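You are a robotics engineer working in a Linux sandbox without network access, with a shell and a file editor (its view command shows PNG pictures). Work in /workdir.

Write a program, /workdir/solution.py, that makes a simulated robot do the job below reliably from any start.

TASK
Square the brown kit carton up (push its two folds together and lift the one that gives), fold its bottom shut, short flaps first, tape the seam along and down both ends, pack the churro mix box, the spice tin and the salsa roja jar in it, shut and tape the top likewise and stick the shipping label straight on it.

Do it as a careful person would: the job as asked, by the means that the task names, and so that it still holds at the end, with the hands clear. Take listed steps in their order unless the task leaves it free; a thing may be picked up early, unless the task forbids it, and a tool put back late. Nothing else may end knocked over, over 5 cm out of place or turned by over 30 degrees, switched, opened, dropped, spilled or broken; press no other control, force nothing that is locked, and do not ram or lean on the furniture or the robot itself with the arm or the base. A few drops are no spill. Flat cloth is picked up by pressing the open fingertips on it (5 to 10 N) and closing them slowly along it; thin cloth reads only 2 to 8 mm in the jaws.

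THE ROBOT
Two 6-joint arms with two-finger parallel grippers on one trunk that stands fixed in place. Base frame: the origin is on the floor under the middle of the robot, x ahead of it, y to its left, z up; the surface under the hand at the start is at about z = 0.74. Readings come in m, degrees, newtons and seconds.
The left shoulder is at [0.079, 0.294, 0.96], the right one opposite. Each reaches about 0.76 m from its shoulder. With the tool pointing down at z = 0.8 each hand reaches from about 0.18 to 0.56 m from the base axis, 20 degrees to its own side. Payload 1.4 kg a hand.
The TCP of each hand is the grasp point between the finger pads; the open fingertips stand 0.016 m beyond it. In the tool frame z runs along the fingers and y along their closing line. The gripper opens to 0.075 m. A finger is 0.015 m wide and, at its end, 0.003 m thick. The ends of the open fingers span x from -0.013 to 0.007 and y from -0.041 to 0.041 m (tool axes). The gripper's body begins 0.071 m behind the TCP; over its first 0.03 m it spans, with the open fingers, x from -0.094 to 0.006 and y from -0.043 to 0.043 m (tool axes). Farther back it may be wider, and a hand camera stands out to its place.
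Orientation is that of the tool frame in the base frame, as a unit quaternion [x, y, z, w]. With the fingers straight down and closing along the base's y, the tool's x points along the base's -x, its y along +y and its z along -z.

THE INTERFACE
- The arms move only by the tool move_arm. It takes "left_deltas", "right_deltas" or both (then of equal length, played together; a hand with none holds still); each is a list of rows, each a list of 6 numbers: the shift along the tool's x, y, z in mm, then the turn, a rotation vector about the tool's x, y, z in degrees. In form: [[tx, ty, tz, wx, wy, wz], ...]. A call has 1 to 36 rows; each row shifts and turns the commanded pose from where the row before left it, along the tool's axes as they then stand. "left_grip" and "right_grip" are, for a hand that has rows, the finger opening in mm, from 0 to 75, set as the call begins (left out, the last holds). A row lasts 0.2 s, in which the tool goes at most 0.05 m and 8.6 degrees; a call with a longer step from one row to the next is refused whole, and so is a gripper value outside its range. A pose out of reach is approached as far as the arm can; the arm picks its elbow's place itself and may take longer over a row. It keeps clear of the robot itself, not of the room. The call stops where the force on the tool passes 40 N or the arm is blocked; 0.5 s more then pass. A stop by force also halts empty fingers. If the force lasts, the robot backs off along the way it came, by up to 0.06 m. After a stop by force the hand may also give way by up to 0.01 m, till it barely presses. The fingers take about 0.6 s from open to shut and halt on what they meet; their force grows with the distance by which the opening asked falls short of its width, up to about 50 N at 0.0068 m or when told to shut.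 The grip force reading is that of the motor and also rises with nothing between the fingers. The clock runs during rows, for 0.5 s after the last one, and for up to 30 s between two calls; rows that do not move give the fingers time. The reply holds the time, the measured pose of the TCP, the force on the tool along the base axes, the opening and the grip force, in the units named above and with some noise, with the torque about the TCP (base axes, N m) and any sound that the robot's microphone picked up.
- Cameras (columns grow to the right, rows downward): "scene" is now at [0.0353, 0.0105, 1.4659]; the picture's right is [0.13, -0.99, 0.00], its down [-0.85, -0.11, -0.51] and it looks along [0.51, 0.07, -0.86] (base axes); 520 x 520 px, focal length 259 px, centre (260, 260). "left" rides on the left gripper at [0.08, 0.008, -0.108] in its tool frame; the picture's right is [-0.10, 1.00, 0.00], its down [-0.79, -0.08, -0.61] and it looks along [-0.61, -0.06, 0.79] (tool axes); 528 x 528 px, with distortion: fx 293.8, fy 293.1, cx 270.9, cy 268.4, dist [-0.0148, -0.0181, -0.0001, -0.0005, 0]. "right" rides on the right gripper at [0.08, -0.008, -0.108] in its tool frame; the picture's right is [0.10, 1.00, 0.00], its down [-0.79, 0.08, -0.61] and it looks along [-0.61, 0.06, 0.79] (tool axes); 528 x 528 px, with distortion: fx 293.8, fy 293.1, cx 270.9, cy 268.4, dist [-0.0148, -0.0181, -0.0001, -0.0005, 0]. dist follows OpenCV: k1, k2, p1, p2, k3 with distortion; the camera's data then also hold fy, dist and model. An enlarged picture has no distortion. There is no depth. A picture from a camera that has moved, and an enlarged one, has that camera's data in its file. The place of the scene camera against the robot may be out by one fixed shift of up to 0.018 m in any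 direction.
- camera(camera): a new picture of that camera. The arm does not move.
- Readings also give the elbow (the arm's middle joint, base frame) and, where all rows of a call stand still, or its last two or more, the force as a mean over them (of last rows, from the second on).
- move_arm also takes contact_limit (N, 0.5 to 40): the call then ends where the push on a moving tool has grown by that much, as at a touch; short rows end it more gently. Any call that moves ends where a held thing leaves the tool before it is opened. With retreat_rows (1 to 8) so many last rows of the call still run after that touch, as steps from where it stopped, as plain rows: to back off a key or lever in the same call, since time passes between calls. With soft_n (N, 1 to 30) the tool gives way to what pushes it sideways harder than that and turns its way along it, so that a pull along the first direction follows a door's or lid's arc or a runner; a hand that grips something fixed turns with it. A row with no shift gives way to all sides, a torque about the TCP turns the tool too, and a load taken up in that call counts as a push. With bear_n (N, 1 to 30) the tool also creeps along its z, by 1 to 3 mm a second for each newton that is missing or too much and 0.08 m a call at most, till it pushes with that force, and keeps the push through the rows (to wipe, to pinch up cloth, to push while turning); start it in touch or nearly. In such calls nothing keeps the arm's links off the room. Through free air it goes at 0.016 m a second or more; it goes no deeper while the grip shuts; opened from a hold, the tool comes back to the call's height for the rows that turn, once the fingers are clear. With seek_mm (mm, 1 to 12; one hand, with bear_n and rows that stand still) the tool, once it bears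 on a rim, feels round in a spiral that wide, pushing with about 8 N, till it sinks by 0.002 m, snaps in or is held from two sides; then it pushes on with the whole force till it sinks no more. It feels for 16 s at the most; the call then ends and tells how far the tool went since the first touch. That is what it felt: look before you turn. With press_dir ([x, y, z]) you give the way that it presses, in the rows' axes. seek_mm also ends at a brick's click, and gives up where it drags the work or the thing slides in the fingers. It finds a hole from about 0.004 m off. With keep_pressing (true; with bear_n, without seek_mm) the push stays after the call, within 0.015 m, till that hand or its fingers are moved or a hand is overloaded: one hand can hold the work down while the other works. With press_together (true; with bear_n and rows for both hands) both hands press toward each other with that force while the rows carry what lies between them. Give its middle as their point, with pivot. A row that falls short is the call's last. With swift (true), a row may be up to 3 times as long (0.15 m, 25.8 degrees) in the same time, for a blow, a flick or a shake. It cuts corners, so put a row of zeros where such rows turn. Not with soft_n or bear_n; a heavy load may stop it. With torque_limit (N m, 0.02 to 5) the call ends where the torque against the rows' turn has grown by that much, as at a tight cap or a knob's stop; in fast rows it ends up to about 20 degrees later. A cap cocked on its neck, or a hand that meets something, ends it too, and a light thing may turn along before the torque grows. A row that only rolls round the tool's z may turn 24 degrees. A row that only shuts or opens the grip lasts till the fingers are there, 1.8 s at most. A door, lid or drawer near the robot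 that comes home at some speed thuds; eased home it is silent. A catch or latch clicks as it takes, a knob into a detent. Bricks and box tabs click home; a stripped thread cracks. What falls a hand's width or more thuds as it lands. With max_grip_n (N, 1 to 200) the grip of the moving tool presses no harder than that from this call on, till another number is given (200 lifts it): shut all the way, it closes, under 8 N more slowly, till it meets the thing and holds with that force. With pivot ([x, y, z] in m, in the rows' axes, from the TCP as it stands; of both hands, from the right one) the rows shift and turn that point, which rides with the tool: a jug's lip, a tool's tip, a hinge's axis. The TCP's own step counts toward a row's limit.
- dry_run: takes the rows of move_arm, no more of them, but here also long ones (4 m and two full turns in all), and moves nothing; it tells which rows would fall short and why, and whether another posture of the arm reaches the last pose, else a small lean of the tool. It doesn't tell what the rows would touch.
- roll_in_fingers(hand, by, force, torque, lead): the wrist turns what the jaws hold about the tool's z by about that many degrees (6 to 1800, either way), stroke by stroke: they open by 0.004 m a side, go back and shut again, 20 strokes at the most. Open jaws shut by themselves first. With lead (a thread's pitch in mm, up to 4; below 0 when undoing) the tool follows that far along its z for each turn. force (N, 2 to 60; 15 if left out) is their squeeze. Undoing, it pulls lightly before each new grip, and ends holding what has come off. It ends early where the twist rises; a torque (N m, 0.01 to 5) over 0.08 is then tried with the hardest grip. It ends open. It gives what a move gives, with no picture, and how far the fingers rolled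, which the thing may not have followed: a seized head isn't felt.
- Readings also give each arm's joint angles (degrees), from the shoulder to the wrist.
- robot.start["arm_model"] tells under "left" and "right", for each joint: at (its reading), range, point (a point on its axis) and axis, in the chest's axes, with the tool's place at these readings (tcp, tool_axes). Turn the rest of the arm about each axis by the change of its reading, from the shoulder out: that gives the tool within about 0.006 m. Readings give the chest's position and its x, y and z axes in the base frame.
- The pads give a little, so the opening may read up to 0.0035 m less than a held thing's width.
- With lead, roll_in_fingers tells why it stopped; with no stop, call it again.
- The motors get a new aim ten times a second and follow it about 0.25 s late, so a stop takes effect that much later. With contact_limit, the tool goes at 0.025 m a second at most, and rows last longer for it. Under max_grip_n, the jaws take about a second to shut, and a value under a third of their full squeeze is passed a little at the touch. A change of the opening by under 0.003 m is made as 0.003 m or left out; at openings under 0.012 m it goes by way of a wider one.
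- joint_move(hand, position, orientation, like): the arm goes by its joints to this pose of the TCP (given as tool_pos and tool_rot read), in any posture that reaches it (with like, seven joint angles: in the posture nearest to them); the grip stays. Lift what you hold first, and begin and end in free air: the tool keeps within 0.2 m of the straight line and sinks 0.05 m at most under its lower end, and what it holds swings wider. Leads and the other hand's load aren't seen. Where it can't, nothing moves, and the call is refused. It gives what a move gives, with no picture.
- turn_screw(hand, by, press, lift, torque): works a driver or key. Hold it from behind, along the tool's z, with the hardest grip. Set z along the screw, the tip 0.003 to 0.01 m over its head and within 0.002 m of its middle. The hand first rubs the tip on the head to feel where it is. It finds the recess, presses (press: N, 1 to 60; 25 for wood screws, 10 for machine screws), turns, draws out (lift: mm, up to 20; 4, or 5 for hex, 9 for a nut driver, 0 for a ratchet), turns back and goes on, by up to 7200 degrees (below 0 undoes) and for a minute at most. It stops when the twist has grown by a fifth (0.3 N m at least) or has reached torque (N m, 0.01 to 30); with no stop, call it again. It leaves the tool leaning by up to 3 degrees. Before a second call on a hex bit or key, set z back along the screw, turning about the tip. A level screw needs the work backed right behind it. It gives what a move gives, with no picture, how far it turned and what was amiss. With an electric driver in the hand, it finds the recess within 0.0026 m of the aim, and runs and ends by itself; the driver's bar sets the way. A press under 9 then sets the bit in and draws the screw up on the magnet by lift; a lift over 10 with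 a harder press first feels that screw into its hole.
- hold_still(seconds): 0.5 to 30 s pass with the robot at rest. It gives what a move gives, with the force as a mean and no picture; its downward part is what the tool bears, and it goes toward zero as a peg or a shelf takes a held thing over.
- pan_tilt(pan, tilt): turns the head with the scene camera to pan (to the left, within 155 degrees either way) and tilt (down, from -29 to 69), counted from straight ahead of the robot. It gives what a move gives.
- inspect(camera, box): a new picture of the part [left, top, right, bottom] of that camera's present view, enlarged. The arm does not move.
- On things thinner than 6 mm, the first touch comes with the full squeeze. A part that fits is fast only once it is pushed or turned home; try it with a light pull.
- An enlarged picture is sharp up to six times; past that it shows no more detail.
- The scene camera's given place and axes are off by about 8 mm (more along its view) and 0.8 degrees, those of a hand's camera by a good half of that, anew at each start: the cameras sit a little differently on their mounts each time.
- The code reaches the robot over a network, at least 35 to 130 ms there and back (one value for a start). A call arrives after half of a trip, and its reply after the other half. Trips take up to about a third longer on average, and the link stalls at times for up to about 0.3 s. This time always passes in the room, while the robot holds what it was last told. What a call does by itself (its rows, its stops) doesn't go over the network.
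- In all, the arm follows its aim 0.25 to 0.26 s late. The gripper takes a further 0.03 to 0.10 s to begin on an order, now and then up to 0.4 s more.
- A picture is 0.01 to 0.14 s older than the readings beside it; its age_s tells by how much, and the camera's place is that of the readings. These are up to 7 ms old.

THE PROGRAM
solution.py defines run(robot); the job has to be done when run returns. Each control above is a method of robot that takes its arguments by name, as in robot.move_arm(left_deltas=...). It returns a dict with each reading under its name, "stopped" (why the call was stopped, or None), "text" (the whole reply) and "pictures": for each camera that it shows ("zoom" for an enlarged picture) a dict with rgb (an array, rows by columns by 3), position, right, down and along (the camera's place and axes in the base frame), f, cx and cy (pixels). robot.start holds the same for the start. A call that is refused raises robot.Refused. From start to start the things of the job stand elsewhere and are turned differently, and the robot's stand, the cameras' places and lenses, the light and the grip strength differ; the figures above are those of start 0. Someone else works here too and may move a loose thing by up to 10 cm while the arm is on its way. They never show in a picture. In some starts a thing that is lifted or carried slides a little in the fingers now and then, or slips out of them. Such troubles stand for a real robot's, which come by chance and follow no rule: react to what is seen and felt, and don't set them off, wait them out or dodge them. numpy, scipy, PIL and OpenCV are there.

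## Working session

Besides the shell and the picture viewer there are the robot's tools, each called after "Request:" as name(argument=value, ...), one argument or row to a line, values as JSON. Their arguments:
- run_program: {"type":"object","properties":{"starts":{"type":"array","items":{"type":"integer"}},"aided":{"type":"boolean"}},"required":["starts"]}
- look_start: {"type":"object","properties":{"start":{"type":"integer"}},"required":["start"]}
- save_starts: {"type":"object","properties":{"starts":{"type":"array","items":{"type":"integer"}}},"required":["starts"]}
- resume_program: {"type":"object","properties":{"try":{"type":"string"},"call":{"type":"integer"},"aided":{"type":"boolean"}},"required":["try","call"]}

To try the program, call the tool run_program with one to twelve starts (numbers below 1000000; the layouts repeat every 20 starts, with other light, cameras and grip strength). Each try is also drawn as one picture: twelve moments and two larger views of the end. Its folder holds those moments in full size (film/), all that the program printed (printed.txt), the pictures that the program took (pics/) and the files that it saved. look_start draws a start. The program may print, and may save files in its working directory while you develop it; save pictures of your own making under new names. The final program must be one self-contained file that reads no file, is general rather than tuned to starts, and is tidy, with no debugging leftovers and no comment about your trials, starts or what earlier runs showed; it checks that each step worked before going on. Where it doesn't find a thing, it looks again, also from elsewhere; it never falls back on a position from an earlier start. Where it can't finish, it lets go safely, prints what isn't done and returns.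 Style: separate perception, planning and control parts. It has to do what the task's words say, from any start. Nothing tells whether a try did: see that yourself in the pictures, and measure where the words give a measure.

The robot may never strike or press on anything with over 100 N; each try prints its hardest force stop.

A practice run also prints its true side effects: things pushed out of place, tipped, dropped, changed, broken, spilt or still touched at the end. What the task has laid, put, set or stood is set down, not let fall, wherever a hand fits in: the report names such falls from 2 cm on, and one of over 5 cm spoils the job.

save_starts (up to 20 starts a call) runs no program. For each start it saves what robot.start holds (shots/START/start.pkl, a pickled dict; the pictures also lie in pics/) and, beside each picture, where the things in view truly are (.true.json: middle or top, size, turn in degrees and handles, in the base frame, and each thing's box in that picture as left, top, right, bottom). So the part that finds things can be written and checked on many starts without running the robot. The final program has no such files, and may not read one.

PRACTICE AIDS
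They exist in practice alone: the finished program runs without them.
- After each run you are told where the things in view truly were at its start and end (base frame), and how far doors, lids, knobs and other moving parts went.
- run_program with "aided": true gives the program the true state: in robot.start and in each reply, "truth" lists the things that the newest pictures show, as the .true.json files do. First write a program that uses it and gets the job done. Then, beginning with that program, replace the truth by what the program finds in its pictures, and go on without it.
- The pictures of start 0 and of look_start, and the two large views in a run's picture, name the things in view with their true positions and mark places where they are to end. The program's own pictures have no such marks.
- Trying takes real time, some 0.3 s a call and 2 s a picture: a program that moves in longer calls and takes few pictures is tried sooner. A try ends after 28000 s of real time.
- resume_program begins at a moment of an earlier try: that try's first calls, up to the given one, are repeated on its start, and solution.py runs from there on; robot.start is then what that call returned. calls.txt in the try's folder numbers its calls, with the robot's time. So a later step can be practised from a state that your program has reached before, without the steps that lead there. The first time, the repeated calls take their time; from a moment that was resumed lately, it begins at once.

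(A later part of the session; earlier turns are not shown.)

```bash
cd /workdir && cat src/54_carton* src/56_pack*
```

```text
# ======================================================================================
# Planning: strokes on the carton
# ======================================================================================

SKID = .007  # so far open, the right hand's lower finger rides on the table and the upper one meets the fold
FOLD_TIPS = {LEFT: fingertip(0, -1), RIGHT: fingertip(SKID, 1)}
SQUEEZE, CARTON_WEIGHT = 6.5, .9


def poses_of(aims):
    return np.array([aim.T for aim in aims])


def fold_aim(carton, hand, style, along, up, force=(0, 0), lean=45):
    """A fingertip at a place in the carton's cross-section."""
    tilt, skew = style
    R = rot(Z, skew) @ rot(X, tilt) @ frame(SIDE[hand] * sin(lean) * X - cos(lean) * Z, -Y)
    return Aim(carton.ground @ placed(R, FOLD_TIPS[hand], np.array([along, 0, up])),
               carton.ground[:3, :3] @ [force[0], 0, force[1]], FOLD_TIPS[hand])


def raising(carton, styles, corner, push, slack=0.):
    """Both hands on the two folds at this corner angle, pushed toward each other."""
    fold = np.array([LENGTH / 2, BOARD]) + (BREADTH + slack) * np.array([cos(corner), sin(corner)])
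    force = push * unit(fold + [LENGTH / 2, 0])
    lean = np.interp(corner, [50, 100], [45, 62])
    return {LEFT: fold_aim(carton, LEFT, styles[LEFT], -LENGTH / 2 - slack, .002, (force[0], -3), lean),
            RIGHT: fold_aim(carton, RIGHT, styles[RIGHT], *fold, -force)}


def skidding(carton, styles, off, up, push=0., press=0.):
    """Both hands beside the folds of the flat carton."""
    return {LEFT: fold_aim(carton, LEFT, styles[LEFT], -LENGTH / 2 - off, .002 + up, (push, -press)),
            RIGHT: fold_aim(carton, RIGHT, styles[RIGHT], LENGTH / 2 + BREADTH + off, .007 + up, (-push, -press))}


def squaring_strokes(carton, styles):
    steps = [skidding(carton, styles, .02, up) for up in (.04, 0)] + [raising(carton, styles, c, 0) for c in (30, 70, 100, 135)]
    return {hand: poses_of([step[hand] for step in steps]) for hand in HANDS}


def plan_squaring(carton, table, solids):
    """Where to square the carton, and each hand's tilt and skew."""
    styles = {LEFT: [(tilt, skew) for tilt in (0, 10, 20) for skew in (-15, 0, 15)], RIGHT: [(0, skew) for skew in (-25, -12, 0)]}
    origin = carton.but(place=(0, 0, 0))
    strokes = {hand: np.array([squaring_strokes(origin, dict.fromkeys(HANDS, style))[hand] for style in styles[hand]])
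               for hand in HANDS}
    dislikes = {hand: np.abs(np.array(styles[hand]) - [10 * (hand == LEFT), 0]).sum(1) / 100 for hand in HANDS}
    outline, best = surface_points(origin.faces()), (-9, None, None)
    for place in [carton.place, *itertools.product(np.arange(.34, .51, .03), np.arange(-.14, .05, .03), (-100, -90, -80))]:
        T = planar(*place, 0)
        if min(apply(T, [[-.14, 0, 0], [.29, 0, 0]])[:, 0]) < table[0] + .045 or clearance(apply(T, outline), .012, solids[1:]) < 0:
            continue
        scores = {hand: graded(merit(hand, T @ strokes[hand], hand_balls(0), solids, .005), dislikes[hand]) for hand in HANDS}
        shift = np.linalg.norm((place - carton.place) * [1, 1, .002])
        score = sum(s.max() for s in scores.values()) - 1.5 * shift - .1 * (shift > 0)
        if score > best[0]:
            best = score, carton.but(place=place), {hand: styles[hand][scores[hand].argmax()] for hand in HANDS}
    if best[0] < -3:
        raise Failure("there is no place to square the carton")
    return best[1:]


def sliding_path(start, goal):
    return np.array([planar(*place, TABLE) for place in np.linspace(start.place, goal.place, 4)])


def plan_sliding(start, goal, solids):
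    """The right hand's open fingertips pressed on the flat carton, along its way."""
    styles = list(itertools.product((.03, .075, .12), (-.035, 0), range(0, 360, 30), (-30, -15, 0, 15)))
    grips = np.array([placed(frame(-Z, heading(yaw)) @ rot(Y, lean), fingertip(), np.array([x, y, .012])) for x, y, yaw, lean in styles])
    strokes = sliding_path(start, goal) @ grips[:, None]
    dislikes = np.abs(np.array(styles) - [.075, 0, 0, 0]) @ [3, 3, 0, .01]
    return pick(strokes, merit(RIGHT, strokes, hand_balls(OPEN), solids, .012), dislikes)


def attitudes(directions, rolls=range(0, 360, 30)):
    return np.array([frame(z, Z + .01 * Y) @ rot(Z, roll) for z in directions for roll in rolls])


def cone(axis, angles):
    """Directions at these angles from an axis."""
    axes = frame(axis, np.array([.3, .5, .8]))
    return [axes @ (sin(a) * heading(b) + cos(a) * Z) for a in angles for b in np.arange(0, 360, min(360, 15 / (sin(a) + .01)))]


def touching(hand, strokes, boards, solids, width=0.):
    """The merit of strokes (n, steps, 4, 4) in which only the tips may touch each step's boards."""
    balls = hand_balls(width)
    merits = merit(hand, strokes, balls, solids, .012)
    away = np.linalg.norm(balls[:, None, :3] - [fingertip(width, finger) for finger in (-1, 1)], axis=-1).min(1)
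    body = np.c_[balls[:, :3], balls[:, 3] + np.minimum(.08 * away - .002, .004)][away > .012]
    for k, step in enumerate(boards):
        keep = merits > 0
        middles, radii = arm_balls(hand, inverse(hand, strokes[keep, k])[0], body)
        merits[keep] = np.minimum(merits[keep], .6 + clearance(middles, radii, step) / .008)
    return merits


def at_tips(axes, points, tip=fingertip()):
    """Tool poses (n, steps, 4, 4) with axes (n, steps or 1, 3, 3) that have the tip at the points (steps, 3)."""
    axes = np.broadcast_to(axes, (len(axes), len(points), 3, 3))
    poses = np.broadcast_to(np.eye(4), axes.shape[:2] + (4, 4)).copy()
    poses[..., :3, :3], poses[..., :3, 3] = axes, points - axes @ tip
    return poses


def graded(merits, dislikes):
    return np.where(merits > 0, merits - dislikes, -9)


def pick(strokes, merits, dislikes):
    scores = graded(merits, dislikes)
    return strokes[scores.argmax()], scores.max()


def pick_pair(strokes, scores, balls, enough=.03):
    """The best stroke of each hand among those in which the two arms keep apart, step by step."""
    best, bodies = {}, {}
    for hand in HANDS:
        usable = np.flatnonzero(scores[hand] > -9)
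        if not len(usable):
            return None, -9
        middles, radii = arm_balls(hand, inverse(hand, strokes[hand][usable])[0], balls[hand])
        intrusion = (radii - SIDE[hand] * middles[..., 1]).max(-1).mean(-1)
        chosen = np.union1d(*(np.argsort(weight * intrusion - scores[hand][usable])[:12] for weight in (0, 25)))
        best[hand], bodies[hand] = usable[chosen], (middles[chosen], radii)
    room = np.array([apart((middles, bodies[LEFT][1]), bodies[RIGHT]).min(-1) for middles in bodies[LEFT][0]])
    joint = graded(np.minimum(1.5 * room / enough - .5, 1), 1 - (scores[LEFT][best[LEFT], None] + scores[RIGHT][best[RIGHT]]) / 2)
    chosen = np.unravel_index(joint.argmax(), joint.shape)
    return {hand: strokes[hand][best[hand][k]] for hand, k in zip(HANDS, chosen)}, joint.max()


TURNING_GAPS = {ON_FLAPS: .06, LYING: .05, ON_BOTTOM: .04}  # of the left fingers, by the stance that is aimed at


def turning_path(start, goal, angle):
    """Poses of the carton as it is lifted, rolled about its length and set down."""
    path = [start.T]
    height = TABLE + .165 if angle else start.T[2, 3] + .025
    for t in np.linspace(0, 1, 2 + max(1, abs(angle) // 30)):
        place = start.place + (goal.place - start.place) * t
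        middle = start.T[:3, 3] + (goal.T[:3, 3] - start.T[:3, 3]) * t
        R = rot(Z, place[2] - start.place[2]) @ start.T[:3, :3] @ rot(X, angle * t)
        path.append(pose([*middle[:2], height], R))
    return np.array(path + [pose(goal.T[:3, 3], path[-1][:3, :3])])


def plan_turning(start, goal, angle, solids):
    """The left hand's two fingertips turn the carton and keep a loose one square; the right hand's one is its pivot."""
    path = turning_path(start, goal, angle)
    loose = start.stance == LYING and goal.stance == ON_FLAPS
    rise = .018 * path[-1][2, :3] * (goal.stance == ON_BOTTOM)
    ends = {hand: apply_all(path, rise - SIDE[hand] * END * X) for hand in HANDS}
    styles = np.array([(skew, roll) for skew in (-45, -30, -15, 0, 15, 22, 30) for roll in range(0, 360, 15)
                       if abs(sin(roll)) > .7 or not loose])
    grips = np.array([rot(X, roll) @ frame(X, Z) @ rot(Y, skew) for skew, roll in styles])
    left = at_tips(path[:, :3, :3] @ grips[:, None], ends[LEFT])
    yaws = np.array([rot(Z, azimuth(T[:3, 0])) for T in path])
    axes = attitudes(cone(-X, (15, 30, 45, 58)))
    right = at_tips(yaws @ axes[:, None], ends[RIGHT])
    boards = [[solid(T, [2 * END, .25, 2 * FLANK])] for T in path]
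    dislikes = np.abs(styles[:, 0]) / 200 + loose * (1 - np.abs(sin(styles[:, 1])))
    found = {LEFT: pick(left, touching(LEFT, left, boards, solids, TURNING_GAPS[goal.stance]), dislikes),
             RIGHT: pick(right, touching(RIGHT, right, boards, solids), .6 * (1 + axes[:, 0, 2]))}
    return {hand: poses for hand, (poses, _) in found.items()}, path[:, :3, 0], min(score for _, score in found.values())


def on_flap(carton, wall, angle, radius, along=0.):
    """A point on the outside of an upper flap that is folded in by the angle, and the way to push it."""
    out = {"left": -X, "right": X, "front": Y, "back": -Y}[wall]
    hinge = out * LENGTH / 2 + (SHORT_HINGE - LONG_HINGE) * Z if wall in SHORT else out * BREADTH / 2
    normal = out * cos(angle) + Z * sin(angle)
    point = hinge + radius * (Z * cos(angle) - out * sin(angle)) + BOARD * normal + along * (Y if wall in SHORT else X)
    return apply(carton.lid, point), -carton.lid[:3, :3] @ normal


def against_flap(carton, wall, steps, axes, along=0., width=0.):
    """Strokes (n, steps, 4, 4) whose fingers just touch a flap at each angle and radius, the ways to push,
    and how far the tips stay off the flap."""
    points, pushes = map(np.array, zip(*(on_flap(carton, wall, angle, radius, along) for angle, radius in steps)))
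    radial = np.array([on_flap(carton, wall, angle, radius + 1, along)[0] for angle, radius in steps]) - points
    strokes = at_tips(axes[:, None], points)
    edges = np.einsum("nij,pj->npi", axes, finger_edges(width) - fingertip())
    off = np.where(edges @ radial.T < FLAP - np.array(steps)[:, 1], edges @ pushes.T, 0).max(1)
    strokes[..., :3, 3] -= off[..., None] * pushes
    return strokes, pushes, off


FOLDING_GAP, FLAP_RADIUS = .05, .058
BACKING = [(-35, .033), (2, .033)]  # so near its crease, a flap holds the carton against a push from the other side


def folding(*angles):
    return [(angle, FLAP_RADIUS) for angle in angles]


def plan_short_flaps(carton, deepest, solids):
    """Each hand backs and folds its short flap with both fingers, which keeps the carton square."""
    steps = BACKING + folding(-20, 0, 20, 40, 55, 85, 112, deepest)
    strokes, scores, pushes = {}, {}, {}
    boards = [sheets(carton.but(short=max(angle, 0)).faces()) for angle, _ in steps]
    styles = np.array(list(itertools.product(range(10, 50, 8), (-1, 1), (-15, 0, 15), (-8, 0, 8))))
    for hand in HANDS:
        axes = np.array([carton.lid[:3, :3] @ rot(Z, yaw) @ rot(X, roll) @ rot(Y, -SIDE[hand] * lean) @ frame(-Z, side * X)
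                         for lean, side, yaw, roll in styles])
        strokes[hand], pushes[hand], off = against_flap(carton, hand, steps, axes, 0, FOLDING_GAP)
        merits = touching(hand, strokes[hand], boards, solids, FOLDING_GAP)
        scores[hand] = graded(merits, np.abs(styles - [30, 0, 0, 0]) @ [.005, 0, .02, .02] + 20 * off[:, 1])
    poses, score = pick_pair(strokes, scores, dict.fromkeys(HANDS, hand_balls(FOLDING_GAP)))
    return poses, pushes, score


FAR_FLAP = folding(-20, 0, 18, 38, 62, 90)

# The near long flap: its angle, and the left hand's roll about the seam and its opening.
NEAR_FLAP = np.array([(0, 22, .06), (18, 22, .06), (36, 18, .06), (55, 12, .06), (72, 5, .05), (90, 0, .036)])
HOLD_ALONG = -.055


def plan_long_flaps(carton, solids):
    """The right fingertip shuts the far flap while the left hand grips the near one; that hand then shuts it and stands on both."""
    R = carton.lid[:3, :3]

    def boards(far, near):
        return sheets(carton.but(short=90, long=np.maximum([far, near], 0)).faces())

    wanted = R @ unit([-.6, -.1, -1])
    axes = attitudes(cone(wanted, (0, 12, 24, 36)), range(0, 360, 20))
    right, far_pushes, off = against_flap(carton, "front", FAR_FLAP, axes, HOLD_ALONG + .065)
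    right_scores = graded(touching(RIGHT, right, [boards(angle, 0) for angle, _ in FAR_FLAP], solids),
                          1 - axes[:, :, 2] @ wanted + 30 * off[:, 2:].max(1))

    points, near_pushes = map(np.array, zip(*(on_flap(carton, "back", angle, FLAP_RADIUS, HOLD_ALONG) for angle in NEAR_FLAP[:, 0])))
    middle = on_flap(carton, "back", 0, .048, HOLD_ALONG)[0] + BOARD / 2 * near_pushes[0]
    styles = np.array(list(itertools.product((10, 20, 30, 40), (-1, 1), (-10, 0, 10, 20))))
    left = np.array([[pose(middle, R @ rot(Y, -lean) @ frame(-Z, side * X))]
                     + [placed(R @ rot(X, roll) @ rot(Z, yaw) @ rot(Y, -lean) @ frame(-Z, side * X), fingertip(width, side), point)
                        for (_, roll, width), point in zip(NEAR_FLAP, points)] for lean, side, yaw in styles])
    left_boards = [boards(0, 0)] + [boards(90, angle) for angle in NEAR_FLAP[:3, 0]]
    left_scores = graded(touching(LEFT, left, left_boards, solids, NEAR_FLAP[0, 2]), np.abs(styles - [30, -1, 0]) @ [.01, .1, .005])

    count = len(FAR_FLAP)
    steps = np.arange(count + len(NEAR_FLAP))
    poses, score = pick_pair({LEFT: left[:, np.maximum(steps - count + 1, 0)], RIGHT: right[:, np.minimum(steps, count - 1)]},
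                             {LEFT: left_scores, RIGHT: right_scores}, {LEFT: hand_balls(NEAR_FLAP[0, 2]), RIGHT: hand_balls(0)})
    return poses and ((poses[RIGHT][:count], far_pushes), poses[LEFT][0], (poses[LEFT][count:], near_pushes)), score


def gun_pose(roller, way, elevation):
    """The upright gun with its roller at a point; at elevation 0 the handle leads along the way."""
    u = -(way * cos(elevation) + Z * sin(elevation))
    v = Z * cos(elevation) - way * sin(elevation)
    return placed(np.c_[u, v, np.cross(u, v)], ROLLER, roller)


BEND = np.pi / 2 * ROLLER_RADIUS  # the roller's way round an edge
TAIL = END + BEND + .052  # where the tape begins and ends
FIRST_WALL, LAST_WALL = 112, 2  # the gun's elevation on the right and on the left wall
TAPING_GRASP = gun_grasp(1, -2)


def on_seam(carton, along, elevation, off=0.):
    """The gun with its roller on the tape's way, counted from the middle toward the left end, and the way to press."""
    past = abs(along) - END
    angle = 90 * np.clip(past / BEND, 0, 1)
    normal = -np.sign(along) * sin(angle) * X + cos(angle) * Z
    touch = np.array([-np.clip(along, -END, END), 0, BOARD - max(past - BEND, 0)])
    roller = apply(carton.lid, touch + (ROLLER_RADIUS + off) * normal)
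    return gun_pose(roller, -carton.lid[:3, 0], elevation), -carton.lid[:3, :3] @ normal


def plan_taping(carton, solids):
    """The left hand's hold on the top while the roller is on the left wall, its score, and the merit of the gun's way."""
    steps = [(END + BEND, LAST_WALL, .012), (TAIL, LAST_WALL), (-TAIL, FIRST_WALL, .03), (-END, 105, .012), (0, 90),
             (END / 2, 45), (TAIL + .015, 65, .04)]
    poses = np.array([on_seam(carton, *step)[0] @ TAPING_GRASP for step in steps])
    balls = np.vstack([hand_balls(gripped_width(GUN)), thing_balls(GUN, inv(TAPING_GRASP))])
    axes = attitudes(cone(-Z, (0, 12, 24, 36, 45)))
    spots = np.array(list(itertools.product((-.03, 0, .03), (-.04, 0, .04), [BOARD])))
    holds = np.concatenate([at_tips(axes[:, None], apply(carton.lid, [spot])) for spot in spots])
    merits = touching(LEFT, holds, [sheets(carton.but(short=90, long=90).faces())], solids)
    middles, radii = arm_balls(RIGHT, inverse(RIGHT, poses[:2])[0], balls)
    usable = merits > 0
    room = apart(arm_balls(LEFT, inverse(LEFT, holds[usable, 0])[0], hand_balls(0)), (middles.reshape(-1, 3), np.tile(radii, 2)))
    merits[usable] = np.minimum(merits[usable], room / .03 - .4)
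    dislikes = (1 + holds[:, 0, 2, 2]) + np.repeat(2 * spots[:, 0] + .06 + 2 * np.abs(spots[:, 1]), len(axes))
    return *pick(holds[:, 0], merits, dislikes), merit(RIGHT, poses[None], balls, solids)[0]


# ======================================================================================
# Planning: packing and labelling
# ======================================================================================

FLOOR = 2 * BOARD + .004  # the height at which goods are let go

# The least and the most x, y, yaw, roll and pitch at which each of the goods is let go, in the carton's plan.
SLOTS = {BOX: ((-.032, .028, 175, -22, -4), (-.024, .036, 185, 0, 9)),
         TIN: ((.04, -.04, 170, 0, -4), (.065, -.03, 195, 22, 9)),
         JAR: ((.05, .026, 150, -22, -4), (.07, .04, 210, 0, 9))}


def improve(score, values, low, high, rounds=5, count=30):
    """A random search from each row of values on; gives the best values and their scores."""
    random = np.random.default_rng(0)
    for k in range(rounds):
        steps = random.normal(0, .4 * .6 ** k, (len(values), count, len(low))) * np.subtract(high, low)
        steps[:, 0] = 0
        trials = np.clip(values[:, None] + steps, low, high)
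        scores = score(trials)
        values = trials[np.arange(len(values)), scores.argmax(1)]
    return values, scores.max(1)


def symmetries(name):
    return np.array([planar(0, 0, yaw, 0) for yaw in range(0, 360, 15 if name == JAR else 180)])


def in_carton(carton, name, values, height):
    """Poses of one of the goods for values (..., 5) as in SLOTS, with its lowest edge at the height."""
    T = np.zeros(values.shape[:-1] + (4, 4))
    T[..., :3, :3] = Rotation.from_euler("ZXY", values[..., 2:].reshape(-1, 3), degrees=True).as_matrix().reshape(T[..., :3, :3].shape)
    T[..., :2, 3], T[..., 2, 3], T[..., 3, 3] = values[..., :2], height + np.abs(T[..., 2, :3]) @ GOODS[name] / 2, 1
    return carton.ground @ T


def resting_in(name, T):
    """Where in the carton's plan a thing comes to lie that is let go at the pose T."""
    return planar(T[0, 3], T[1, 3] - .025 * T[1, 2], azimuth(T[:3, 0]), 2 * BOARD + GOODS[name][2] / 2)


def packing_room(carton, name, poses, grips, beside):
    """How much room the left hand and the thing have; touching other goods matters less than touching the carton."""
    faces = carton.faces()
    boards = sheets(np.concatenate([faces[:4], faces[5::2]]))
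    q, margin = inverse(LEFT, poses @ grips)
    hand = arm_balls(LEFT, q, hand_balls(gripped_width(name) + .008))
    outline = np.unique(SHAPES[name][0].reshape(-1, 3).round(4), axis=0)
    thing = outline @ np.swapaxes(poses[..., :3, :3], -1, -2) + poses[..., None, :3, 3]
    soft = np.minimum(clearance(thing, 0, boards + beside), clearance(*hand, beside))
    return np.minimum(np.minimum(clearance(*hand, boards), soft + .005), (margin - 4) / 300)


def plan_packing_grasps(carton, name, beside):
    """Grasps on one of the goods, and the room that each leaves in the carton."""
    reach = (GOODS[name][0] - GOODS[name][1]) / 2 * .95
    grips = np.array([pose([x, 0, GOODS[name][2] / 2 - .02 + .016 * cos(lean)], frame(-Z, X) @ rot(Y, lean))
                      for lean in range(-45, 10, 9) for x in sorted({-reach, 0, reach})])
    low, high = SLOTS[name]
    return grips, improve(lambda v: packing_room(carton, name, in_carton(carton, name, v, FLOOR), grips[:, None], beside),
                          np.tile(np.mean(SLOTS[name], 0), (len(grips), 1)), low, high)[1]


def plan_packing_way(carton, name, grip, beside):
    """Tool poses from the carton's floor up to above its flaps, and the least room on the way."""
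    low, high = np.array(SLOTS[name])
    values, way, rooms = np.mean(SLOTS[name], 0)[None], [], []
    for rise, play in ((0, 0), (.022, 1), (.05, 1), (.08, 1), (.115, 1), (.15, .5), (.19, 0)):
        def score(trials):
            room = packing_room(carton, name, in_carton(carton, name, trials, FLOOR + rise), grip, beside)
            return np.minimum(room, .025) - np.abs(trials - values[:, None]) @ [.02, .02, 2e-5, 2e-5, 2e-5]

        values, room = improve(score, values, low, high, count=50)
        way.append(in_carton(carton, name, values[0], FLOOR + rise) @ grip)
        rooms.append(room[0])
        low, high = values[0] + play * np.outer([-1, 1], [.012, .014, 6, 9, 4])
    return np.array(way), np.round(rooms, 3)


PINCH, PINCH_GAP = np.array([0, -.042, 0]), .02  # where the fingertips meet on the label's overhang
TAPPING = 7.


def plan_label(label, carton, solids):
    """The left hand's pinch, the label's pose in it and on the carton, the way to lay it and the right hand's taps on it."""
    boards = sheets(carton.faces())
    styles = np.array(list(itertools.product(range(-60, 61, 15), (-1, 1), (0, 10, 20, 30))))
    flat = np.array([placed(rot(Z, yaw) @ frame(Y, side * X), fingertip(), PINCH + .02 * sin(yaw) * X) for yaw, side, _ in styles])
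    pinches = label @ flat @ np.array([about(fingertip(), X, -side * pitch) for _, side, pitch in styles])
    strokes = np.stack([pinches @ pose(-.045 * Z), pinches, pose(.07 * Z) @ pinches], 1)
    picks = graded(merit(LEFT, strokes, hand_balls(PINCH_GAP), solids + boards, .005), np.abs(styles) @ [.004, 0, .012])
    best = -9, None
    for side, tilt in itertools.product((-1, 1), (28, 35, 42)):
        spot = carton.lid @ planar(0, side * (FLANK - LABEL_SIZE[0] / 2 - .006), -90, BOARD)
        arc = [spot @ pose([0, ahead, up]) @ about(PINCH, X, -tilt) for ahead, up in ((.025, .11), (.025, .07), (.009, .04), (0, .011))]
        layings = np.array(arc) @ flat[:, None]
        merits = np.minimum(merit(LEFT, layings, hand_balls(.008), solids + boards, .004), picks + 1)
        scores = graded(merits, tilt / 100 - picks)
        k = scores.argmax()
        if scores[k] > best[0]:
            best = scores[k], (pinches[k], inv(flat[k]), spot, layings[k])
    if best[1] is None:
        return None, -9
    spot, laying = best[1][2:]
    styles = np.array(list(itertools.product((0, 15, 30, 45), (-1, 1))))
    axes = np.array([carton.lid[:3, :3] @ rot(Y, lean) @ frame(-Z, side * X) for lean, side in styles])
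    taps = at_tips(axes[:, None], apply(spot, [(0, y, 0) for y in np.linspace(.046, -.046, 5)]))
    merits = touching(RIGHT, taps, [boards], solids, .056)
    room = apart(arm_balls(RIGHT, inverse(RIGHT, taps[:, 0])[0], hand_balls(.04)), arm_balls(LEFT, inverse(LEFT, laying[-1])[0], hand_balls(0)))
    taps, score = pick(taps, np.minimum(merits, room / .03 - .3), styles[:, 0] / 150)
    return (*best[1], taps), min(best[0], score)
```

```bash
cd /workdir && cat src/60_rig* src/70_bench*
```

```text
# ======================================================================================
# Control: the robot, moved in true (calibrated) poses
# ======================================================================================

ROW_TIME, ROW_SHIFT, ROW_TURN, ROWS_A_CALL = .2, .048, 8.2, 36


class Stopped(Failure):
    """The robot ended a move early."""


class Load:
    """What a hand carries: its name, its pose in the tool frame, its weight and where that acts."""

    def __init__(self, name, T, weight=0., middle=(0, 0, 0)):
        self.name, self.T, self.weight, self.middle = name, T, weight, apply(T, middle)


class Rig:
    def __init__(self, robot, room):
        self.robot, self.room, self.calibration = robot, room, Calibration()
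        self.reply, self.read_poses, self.readings, self.widths = {}, {}, {}, {}
        self.read(robot.start)
        self.commanded = dict(self.read_poses)
        self.aims = {hand: Aim(self.tool(hand)) for hand in HANDS}
        self.openings = dict(self.widths)
        self.loads = {hand: None for hand in HANDS}
        self.scene = robot.start["pictures"]["scene"]

    def read(self, reply):
        self.reply = reply
        for hand in HANDS:
            self.read_poses[hand] = pose(reply[hand + "_tool_pos"], Rotation.from_quat(reply[hand + "_tool_rot"]).as_matrix())
            self.readings[hand] = np.delete(reply[hand + "_joint angles"], 2)
            exact = inverse(hand, self.read_poses[hand])[0]
            if np.abs(exact - self.readings[hand]).max() < .5:
                self.readings[hand] = exact
            self.widths[hand] = reply[hand + "_gripper_width"]

    def angles(self, hand):
        return self.readings[hand] + self.calibration.offsets[hand]

    def tool(self, hand):
        return forward(hand, self.angles(hand))

    def balls(self, hand, width=None):
        load = self.loads[hand]
        carried = thing_balls(load.name, load.T) if load else NO_BALLS
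        return np.vstack([hand_balls(self.widths[hand] if width is None else width), carried])

    def body(self, hand):
        return arm_balls(hand, self.angles(hand), self.balls(hand))

    def recalibrate(self, calibration):
        self.calibration = calibration
        self.aims = {hand: Aim(self.tool(hand)) for hand in HANDS}

    def command_for(self, hand, q, aim=None):
        """The pose to command so that the arm comes to rest at the true angles q."""
        ahead = q - self.calibration.offsets[hand]
        if self.loads[hand]:
            ahead = ahead + give(hand, q, self.loads[hand].middle, self.loads[hand].weight * Z)
        if aim is not None and aim.force.any():
            ahead = ahead + give(hand, q, aim.at, aim.force)
        return forward(hand, np.clip(ahead, LIMITS[:, 0] + .5, LIMITS[:, 1] - .5))

    def send(self, commands, openings=None, **options):
        """Plays lists of commanded poses, one per row."""
        count = max(len(poses) for poses in commands.values())
        for first in range(0, count, ROWS_A_CALL):
            call = dict(options)
            for hand, poses in commands.items():
                rows = []
                for k in range(first, min(count, first + ROWS_A_CALL)):
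                    target = poses[min(k, len(poses) - 1)]
                    step = inv(self.commanded[hand]) @ target
                    rows.append(np.r_[1000 * step[:3, 3], rotation_vector(step[:3, :3])].tolist())
                    self.commanded[hand] = target
                call[hand + "_deltas"] = rows
                if first == 0 and hand in (openings or {}):
                    self.openings[hand] = openings[hand]
                    call[hand + "_grip"] = 1000 * float(openings[hand])
            self.read(self.robot.move_arm(**call))
            if self.reply["stopped"]:
                for hand in commands:
                    self.commanded[hand], self.aims[hand] = self.read_poses[hand], Aim(self.tool(hand))
                raise Stopped(self.reply["stopped"])

    def stroke(self, paths, speed=.12, turning=35, openings=None, wait=0., **options):
        """Takes the hands through their lists of aims or poses, in step and in straight lines."""
        paths = {hand: [a if isinstance(a, Aim) else Aim(a) for a in path] for hand, path in paths.items()}
        commands = {hand: [] for hand in paths}
        last, aims = dict(self.commanded), dict(self.aims)

        def command(hand, aim):
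            q, margin = inverse(hand, aim.T)
            if margin < -15:
                raise Failure(f"a pose is out of the {hand} arm's reach")
            return self.command_for(hand, q, aim)

        for k in range(max(len(path) for path in paths.values())):
            goals = {hand: path[min(k, len(path) - 1)] for hand, path in paths.items()}
            ends = {hand: command(hand, aim) for hand, aim in goals.items()}
            spans = np.array([gap(last[hand], ends[hand]) for hand in paths]).max(0)
            count = max(1, int(np.ceil((spans / [speed, turning]).max() / ROW_TIME - .1)))
            for hand in paths:
                drift = inv(command(hand, aims[hand])) @ last[hand]
                for t in np.arange(1, count + 1) / count:
                    commands[hand].append(command(hand, aims[hand].toward(goals[hand], t)) @ between(drift, np.eye(4), t))
            last.update(ends)
            aims.update(goals)
        self.aims = aims
        rest = round(wait / ROW_TIME)
        self.send(self.paced({hand: poses + poses[-1:] * rest for hand, poses in commands.items()}), openings, **options)

    def paced(self, commands, factor=1):
        """Splits the rows that are too long."""
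        result = {hand: [] for hand in commands}
        last = dict(self.commanded)
        for poses in zip(*commands.values()):
            spans = np.array([gap(last[hand], T) for hand, T in zip(commands, poses)]).max(0)
            count = int((spans / [ROW_SHIFT, ROW_TURN]).max() / factor) + 1
            for hand, T in zip(commands, poses):
                result[hand] += [between(last[hand], T, (k + 1) / count) for k in range(count)]
                last[hand] = T
        return result

    def grip(self, openings, wait=.4, **options):
        self.send({hand: [self.commanded[hand]] * max(1, round(wait / ROW_TIME)) for hand in openings}, openings, **options)

    def pause(self, seconds):
        while seconds > .4:
            self.read(self.robot.hold_still(seconds=min(seconds, 30.)))
            seconds -= 30

    def travel(self, goals, openings=None, ignoring=()):
        """Brings the hands to their poses through free air, together where they can."""
        openings = openings or {}
        solids = self.room.without(*ignoring)
        balls = {hand: self.balls(hand, max(self.widths[hand], openings.get(hand, 0))) for hand in HANDS}
        targets = {}
        for hand, T in goals.items():
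            targets[hand], margin = inverse(hand, T)
            if margin < 0:
                raise Failure(f"a pose is out of the {hand} arm's reach")
        for order in itertools.permutations(goals):
            at, routes = {hand: self.angles(hand) for hand in HANDS}, {}
            try:
                for hand in order:
                    other = arm_balls(OTHER[hand], at[OTHER[hand]], balls[OTHER[hand]])
                    routes[hand] = find_route(hand, at[hand], targets[hand], balls[hand], solids, other)
                    at[hand] = targets[hand]
                break
            except Failure:
                if order[-1] == next(iter(goals)):
                    raise
        pace = 1 if any(self.loads[hand] for hand in goals) else 2
        rows = {hand: self.timed(hand, route, pace) for hand, route in routes.items()}
        if len(rows) == 2:
            first, second = order
            for delay in range(len(rows[first]) + 1):
                timing = {first: rows[first], second: rows[second][:1] * delay + rows[second]}
                count = max(len(q) for q in timing.values())
                timing = {hand: np.array(q + q[-1:] * (count - len(q))) for hand, q in timing.items()}
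                if apart(*(arm_balls(hand, timing[hand], balls[hand]) for hand in HANDS)).min() > .03:
                    break
            rows = timing
        commands = {hand: [self.command_for(hand, q) for q in angles[1:]] for hand, angles in rows.items()}
        self.aims.update({hand: Aim(T) for hand, T in goals.items()})
        self.send(self.paced(commands, pace), openings, **({"swift": True} if pace > 1 else {}))

    @staticmethod
    def timed(hand, route, pace):
        """The joint angles at each row of a route, slower around its corners."""
        rows = [route[0]]
        for a, b in zip(route, route[1:]):
            tools = forward(hand, np.linspace(a, b, 9))
            span = max((np.array(gap(p, q)) / [ROW_SHIFT, ROW_TURN]).max() for p, q in zip(tools, tools[1:])) * 8.3
            steps = np.ones(int(span / pace) + 1 + (pace > 1))
            steps[[0, -1]] = 1 / pace
            rows += [a + (b - a) * t for t in np.cumsum(steps) / steps.sum()]
        return rows

    def settle(self, *hands, within=.002):
        """Moves hands that stand in free air by what they still lack to their aims."""
        commands = {}
        for hand in hands:
            lack = self.aims[hand].T @ inv(self.tool(hand))
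            distance, angle = gap(self.aims[hand].T, self.tool(hand))
            if distance > within or angle > 1.5:
                commands[hand] = [lack @ self.commanded[hand]]
        if commands:
            self.send(self.paced(commands))

    def lag(self, hand):
        """From where the aimed point of the tool is to where it should be."""
        aim = self.aims[hand]
        return apply(aim.T, aim.at) - apply(self.tool(hand), aim.at)

    def exerted(self, hand):
        """The force that the aimed point of the tool exerts, judged by the yielding of the joints."""
        aim = self.aims[hand]
        return aim.force + np.linalg.solve(compliance(hand, self.angles(hand), aim.at), self.lag(hand))

    def heard(self, sound):
        return any(sound in line.partition("heard:")[2] for line in self.reply["text"].splitlines())

    def lacking(self, hand, push):
        """The force along the push that would take up the hand's lag in that direction."""
        return self.lag(hand) @ push / (push @ compliance(hand, self.angles(hand), self.aims[hand].at) @ push)

    def face_table(self):
        """Turns the head, where the scene camera rides on it, to the middle of the table."""
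        if "head pan, tilt" in self.robot.start:
            self.read(self.robot.pan_tilt(pan=-15, tilt=57))
            self.scene = self.robot.camera(camera="scene")["pictures"]["scene"]

    def view(self, camera, around=None, bare=()):
        """A new view; the scene camera's is enlarged to the given points. What a bare hand holds is not masked."""
        if around is None:
            picture = self.robot.camera(camera=camera)["pictures"][camera]
        else:
            whole = View("scene", self.scene, picture_pose(self.scene) @ self.calibration.errors["scene"])
            uv, size = whole.project(around), np.array(whole.rgb.shape[1::-1])
            low, high = np.clip(uv.min(0), 0, size - 60), np.clip(uv.max(0), 60, size)
            picture = self.robot.inspect(camera="scene", box=[int(c) for c in (*low, *high)])["pictures"]["zoom"]
        view = View(camera, picture, picture_pose(picture))
        view.readings = dict(self.readings)
        view.mount = view.T if camera == "scene" else inv(self.read_poses[camera]) @ view.T
        view.T = self.calibration.camera_pose(view)
        for hand in HANDS:
            view.hide(*(arm_balls(hand, self.angles(hand), hand_balls(self.widths[hand])) if hand in bare else self.body(hand)))
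        if camera == "scene" and np.linalg.norm(view.T[:2, 3]) > .2:
            view.hide(np.linspace([0, 0, .6], [0, 0, 1.45], 30), np.full(30, .035))
            view.hide(np.array([[.03, y, 1.47] for y in (-.05, 0, .05)]), np.full(3, .06))
        return view


# ======================================================================================
# Control: keeping track of the things on the table, and carrying them
# ======================================================================================

SURE = .4  # the least fit at which a thing counts as seen


class Bench:
    def __init__(self, robot):
        self.room = Room()
        self.rig = Rig(robot, self.room)
        self.table = None
        self.carton = None
        self.poses, self.homes = {}, {}
        self.packed = {}  # poses in the carton

    def rest(self, *hands):
        self.rig.travel({hand: rest_pose(hand) for hand in hands})

    def overview(self):
        return [self.rig.view("scene", CORNERS * [.3, .24, .04] + [.5, y, TABLE + .04]) for y in (.25, -.17, -.6)]

    def survey(self):
        """Finds all things and calibrates the arms and cameras on them."""
        rig, room = self.rig, self.room
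        room.solids["unknown"] = UNKNOWN
        rig.face_table()
        rig.travel({hand: rest_pose(hand) for hand in HANDS}, dict.fromkeys(HANDS, OPEN))
        views = self.overview()
        self.table, (carton, fit) = find_table(views), find_flat_carton(views)
        if fit < .2:
            raise Failure("the flat carton is not to be seen")
        carton = carton.place
        found = {name: find_thing(views, name, whereabouts(name, carton, self.table)) for name in SHAPES}
        looks = [look_poses(hand, apply(planar(*carton, TABLE), [.075 - .11 * SIDE[hand], 0, 0]), room.without(), 5)
                 for hand in HANDS]
        for poses in zip(*looks):
            rig.travel(dict(zip(HANDS, poses)))
            views += [rig.view(hand) for hand in HANDS]
        calibration, carton, places, share = calibrate(views, carton, {n: p for n, (p, q) in found.items() if q > SURE})
        if share < .6:
            raise Failure("the cameras do not agree on the things' places")
        rig.recalibrate(calibration)
        self.table = find_table(views[:3])
        room.solids[LEAFLET] = leaflet_solids(find_leaflet(views[:3], carton)[0])
        self.note_carton(Carton(carton, corner=FLAT))
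        for name in SHAPES:
            place, fit = fit_thing(views, name, places[name], (.003, .003, 2)) if name in places else (None, 0)
            if fit < SURE:
                place, fit = find_thing(views, name, whereabouts(name, carton, self.table))
            if fit < SURE * .7:
                raise Failure(f"the {name} is not to be seen")
            self.note(name, resting(name, *place))
        room.solids["feeder"] = [solid(self.poses[LABEL], FEEDER_SIZE, FEEDER_MIDDLE)]
        del room.solids["unknown"]
        self.homes = dict(self.poses)

    def note(self, name, T):
        self.poses[name], self.room.solids[name] = T, thing_solids(name, T)

    def note_carton(self, carton):
        self.carton, self.room.solids["carton"] = carton, sheets(carton.faces())

    def see_carton(self, spread=(.02, .02, 8), **free):
        """Measures the carton with the scene camera."""
        middle = self.carton.T[:3, 3]
        carton, fit = fit_carton([self.rig.view("scene", middle + CORNERS * [.2, .22, .1])], self.carton, spread, **free)
        if fit > .2:
            self.note_carton(carton)
        return fit

    def confirm(self, name, views):
        """Whether the views show the thing about where it was; if so, its pose is refined."""
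        place, fit = fit_thing(views, name, place_of(self.poses[name]), (.012, .012, 8))
        if fit > SURE:
            self.note(name, resting(name, *place))
        return fit > SURE

    def find_again(self, name):
        self.rest(*HANDS)
        place, fit = find_thing(self.overview(), name, on_table(self.table))
        if fit < SURE:
            raise Failure(f"the {name} is not to be seen")
        self.note(name, resting(name, *place))

    def take(self, hand, name, grasp):
        """Picks a thing up; false if it is not where it was or is missed."""
        rig = self.rig
        rig.travel({hand: backed(self.poses[name] @ grasp, APPROACH)}, {hand: OPEN})
        if not self.confirm(name, [rig.view(hand)]):
            return False
        at = self.poses[name] @ grasp
        rig.stroke({hand: [backed(at, .045), at]}, wait=.2)
        if gap(rig.tool(hand), at)[0] < .012:
            rig.grip({hand: 0}, max_grip_n=SQUEEZES[name])
            if abs(rig.widths[hand] - gripped_width(name)) < .006:
                del self.room.solids[name]
                rig.loads[hand] = Load(name, inv(rig.tool(hand)) @ self.poses[name], WEIGHTS[name], ROLL * (name == GUN))
                rig.stroke({hand: [shifted(at, (.05 if name == GUN else .02) * Z)]})
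                return True
        rig.grip({hand: OPEN})
        rig.stroke({hand: [backed(at, APPROACH)]})
        return False

    def put(self, hand, goal):
        """Sets what the hand holds down at the goal and backs away."""
        rig, load = self.rig, self.rig.loads[hand]
        at = goal @ inv(load.T)
        rig.travel({hand: shifted(at, (.04 if load.name == GUN else .02) * Z)})
        rig.stroke({hand: [shifted(at, -.002 * Z)]}, speed=.08)
        rig.loads[hand] = None
        rig.stroke({hand: [at]})
        rig.grip({hand: OPEN})
        self.note(load.name, rig.tool(hand) @ load.T)
        self.note(load.name, resting(load.name, *place_of(self.poses[load.name])))
        rig.stroke({hand: [backed(at, APPROACH)]}, speed=.2)

    def carry(self, name, goals, costs, hands=HANDS):
        """Carries a thing to the best of the goals."""
        for _ in range(3):
            hand, grasp, goal = plan_transfer(name, self.poses[name], goals, costs, self.room.without(name), hands)
            self.make_way(hand)
            if self.take(hand, name, grasp):
                return self.put(hand, goal)
            self.find_again(name)
        raise Failure(f"the {name} could not be picked up")

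    def make_way(self, hand):
        """Sends the other hand to its rest."""
        if gap(self.rig.tool(OTHER[hand]), rest_pose(OTHER[hand]))[0] > .05:
            self.rest(OTHER[hand])
```

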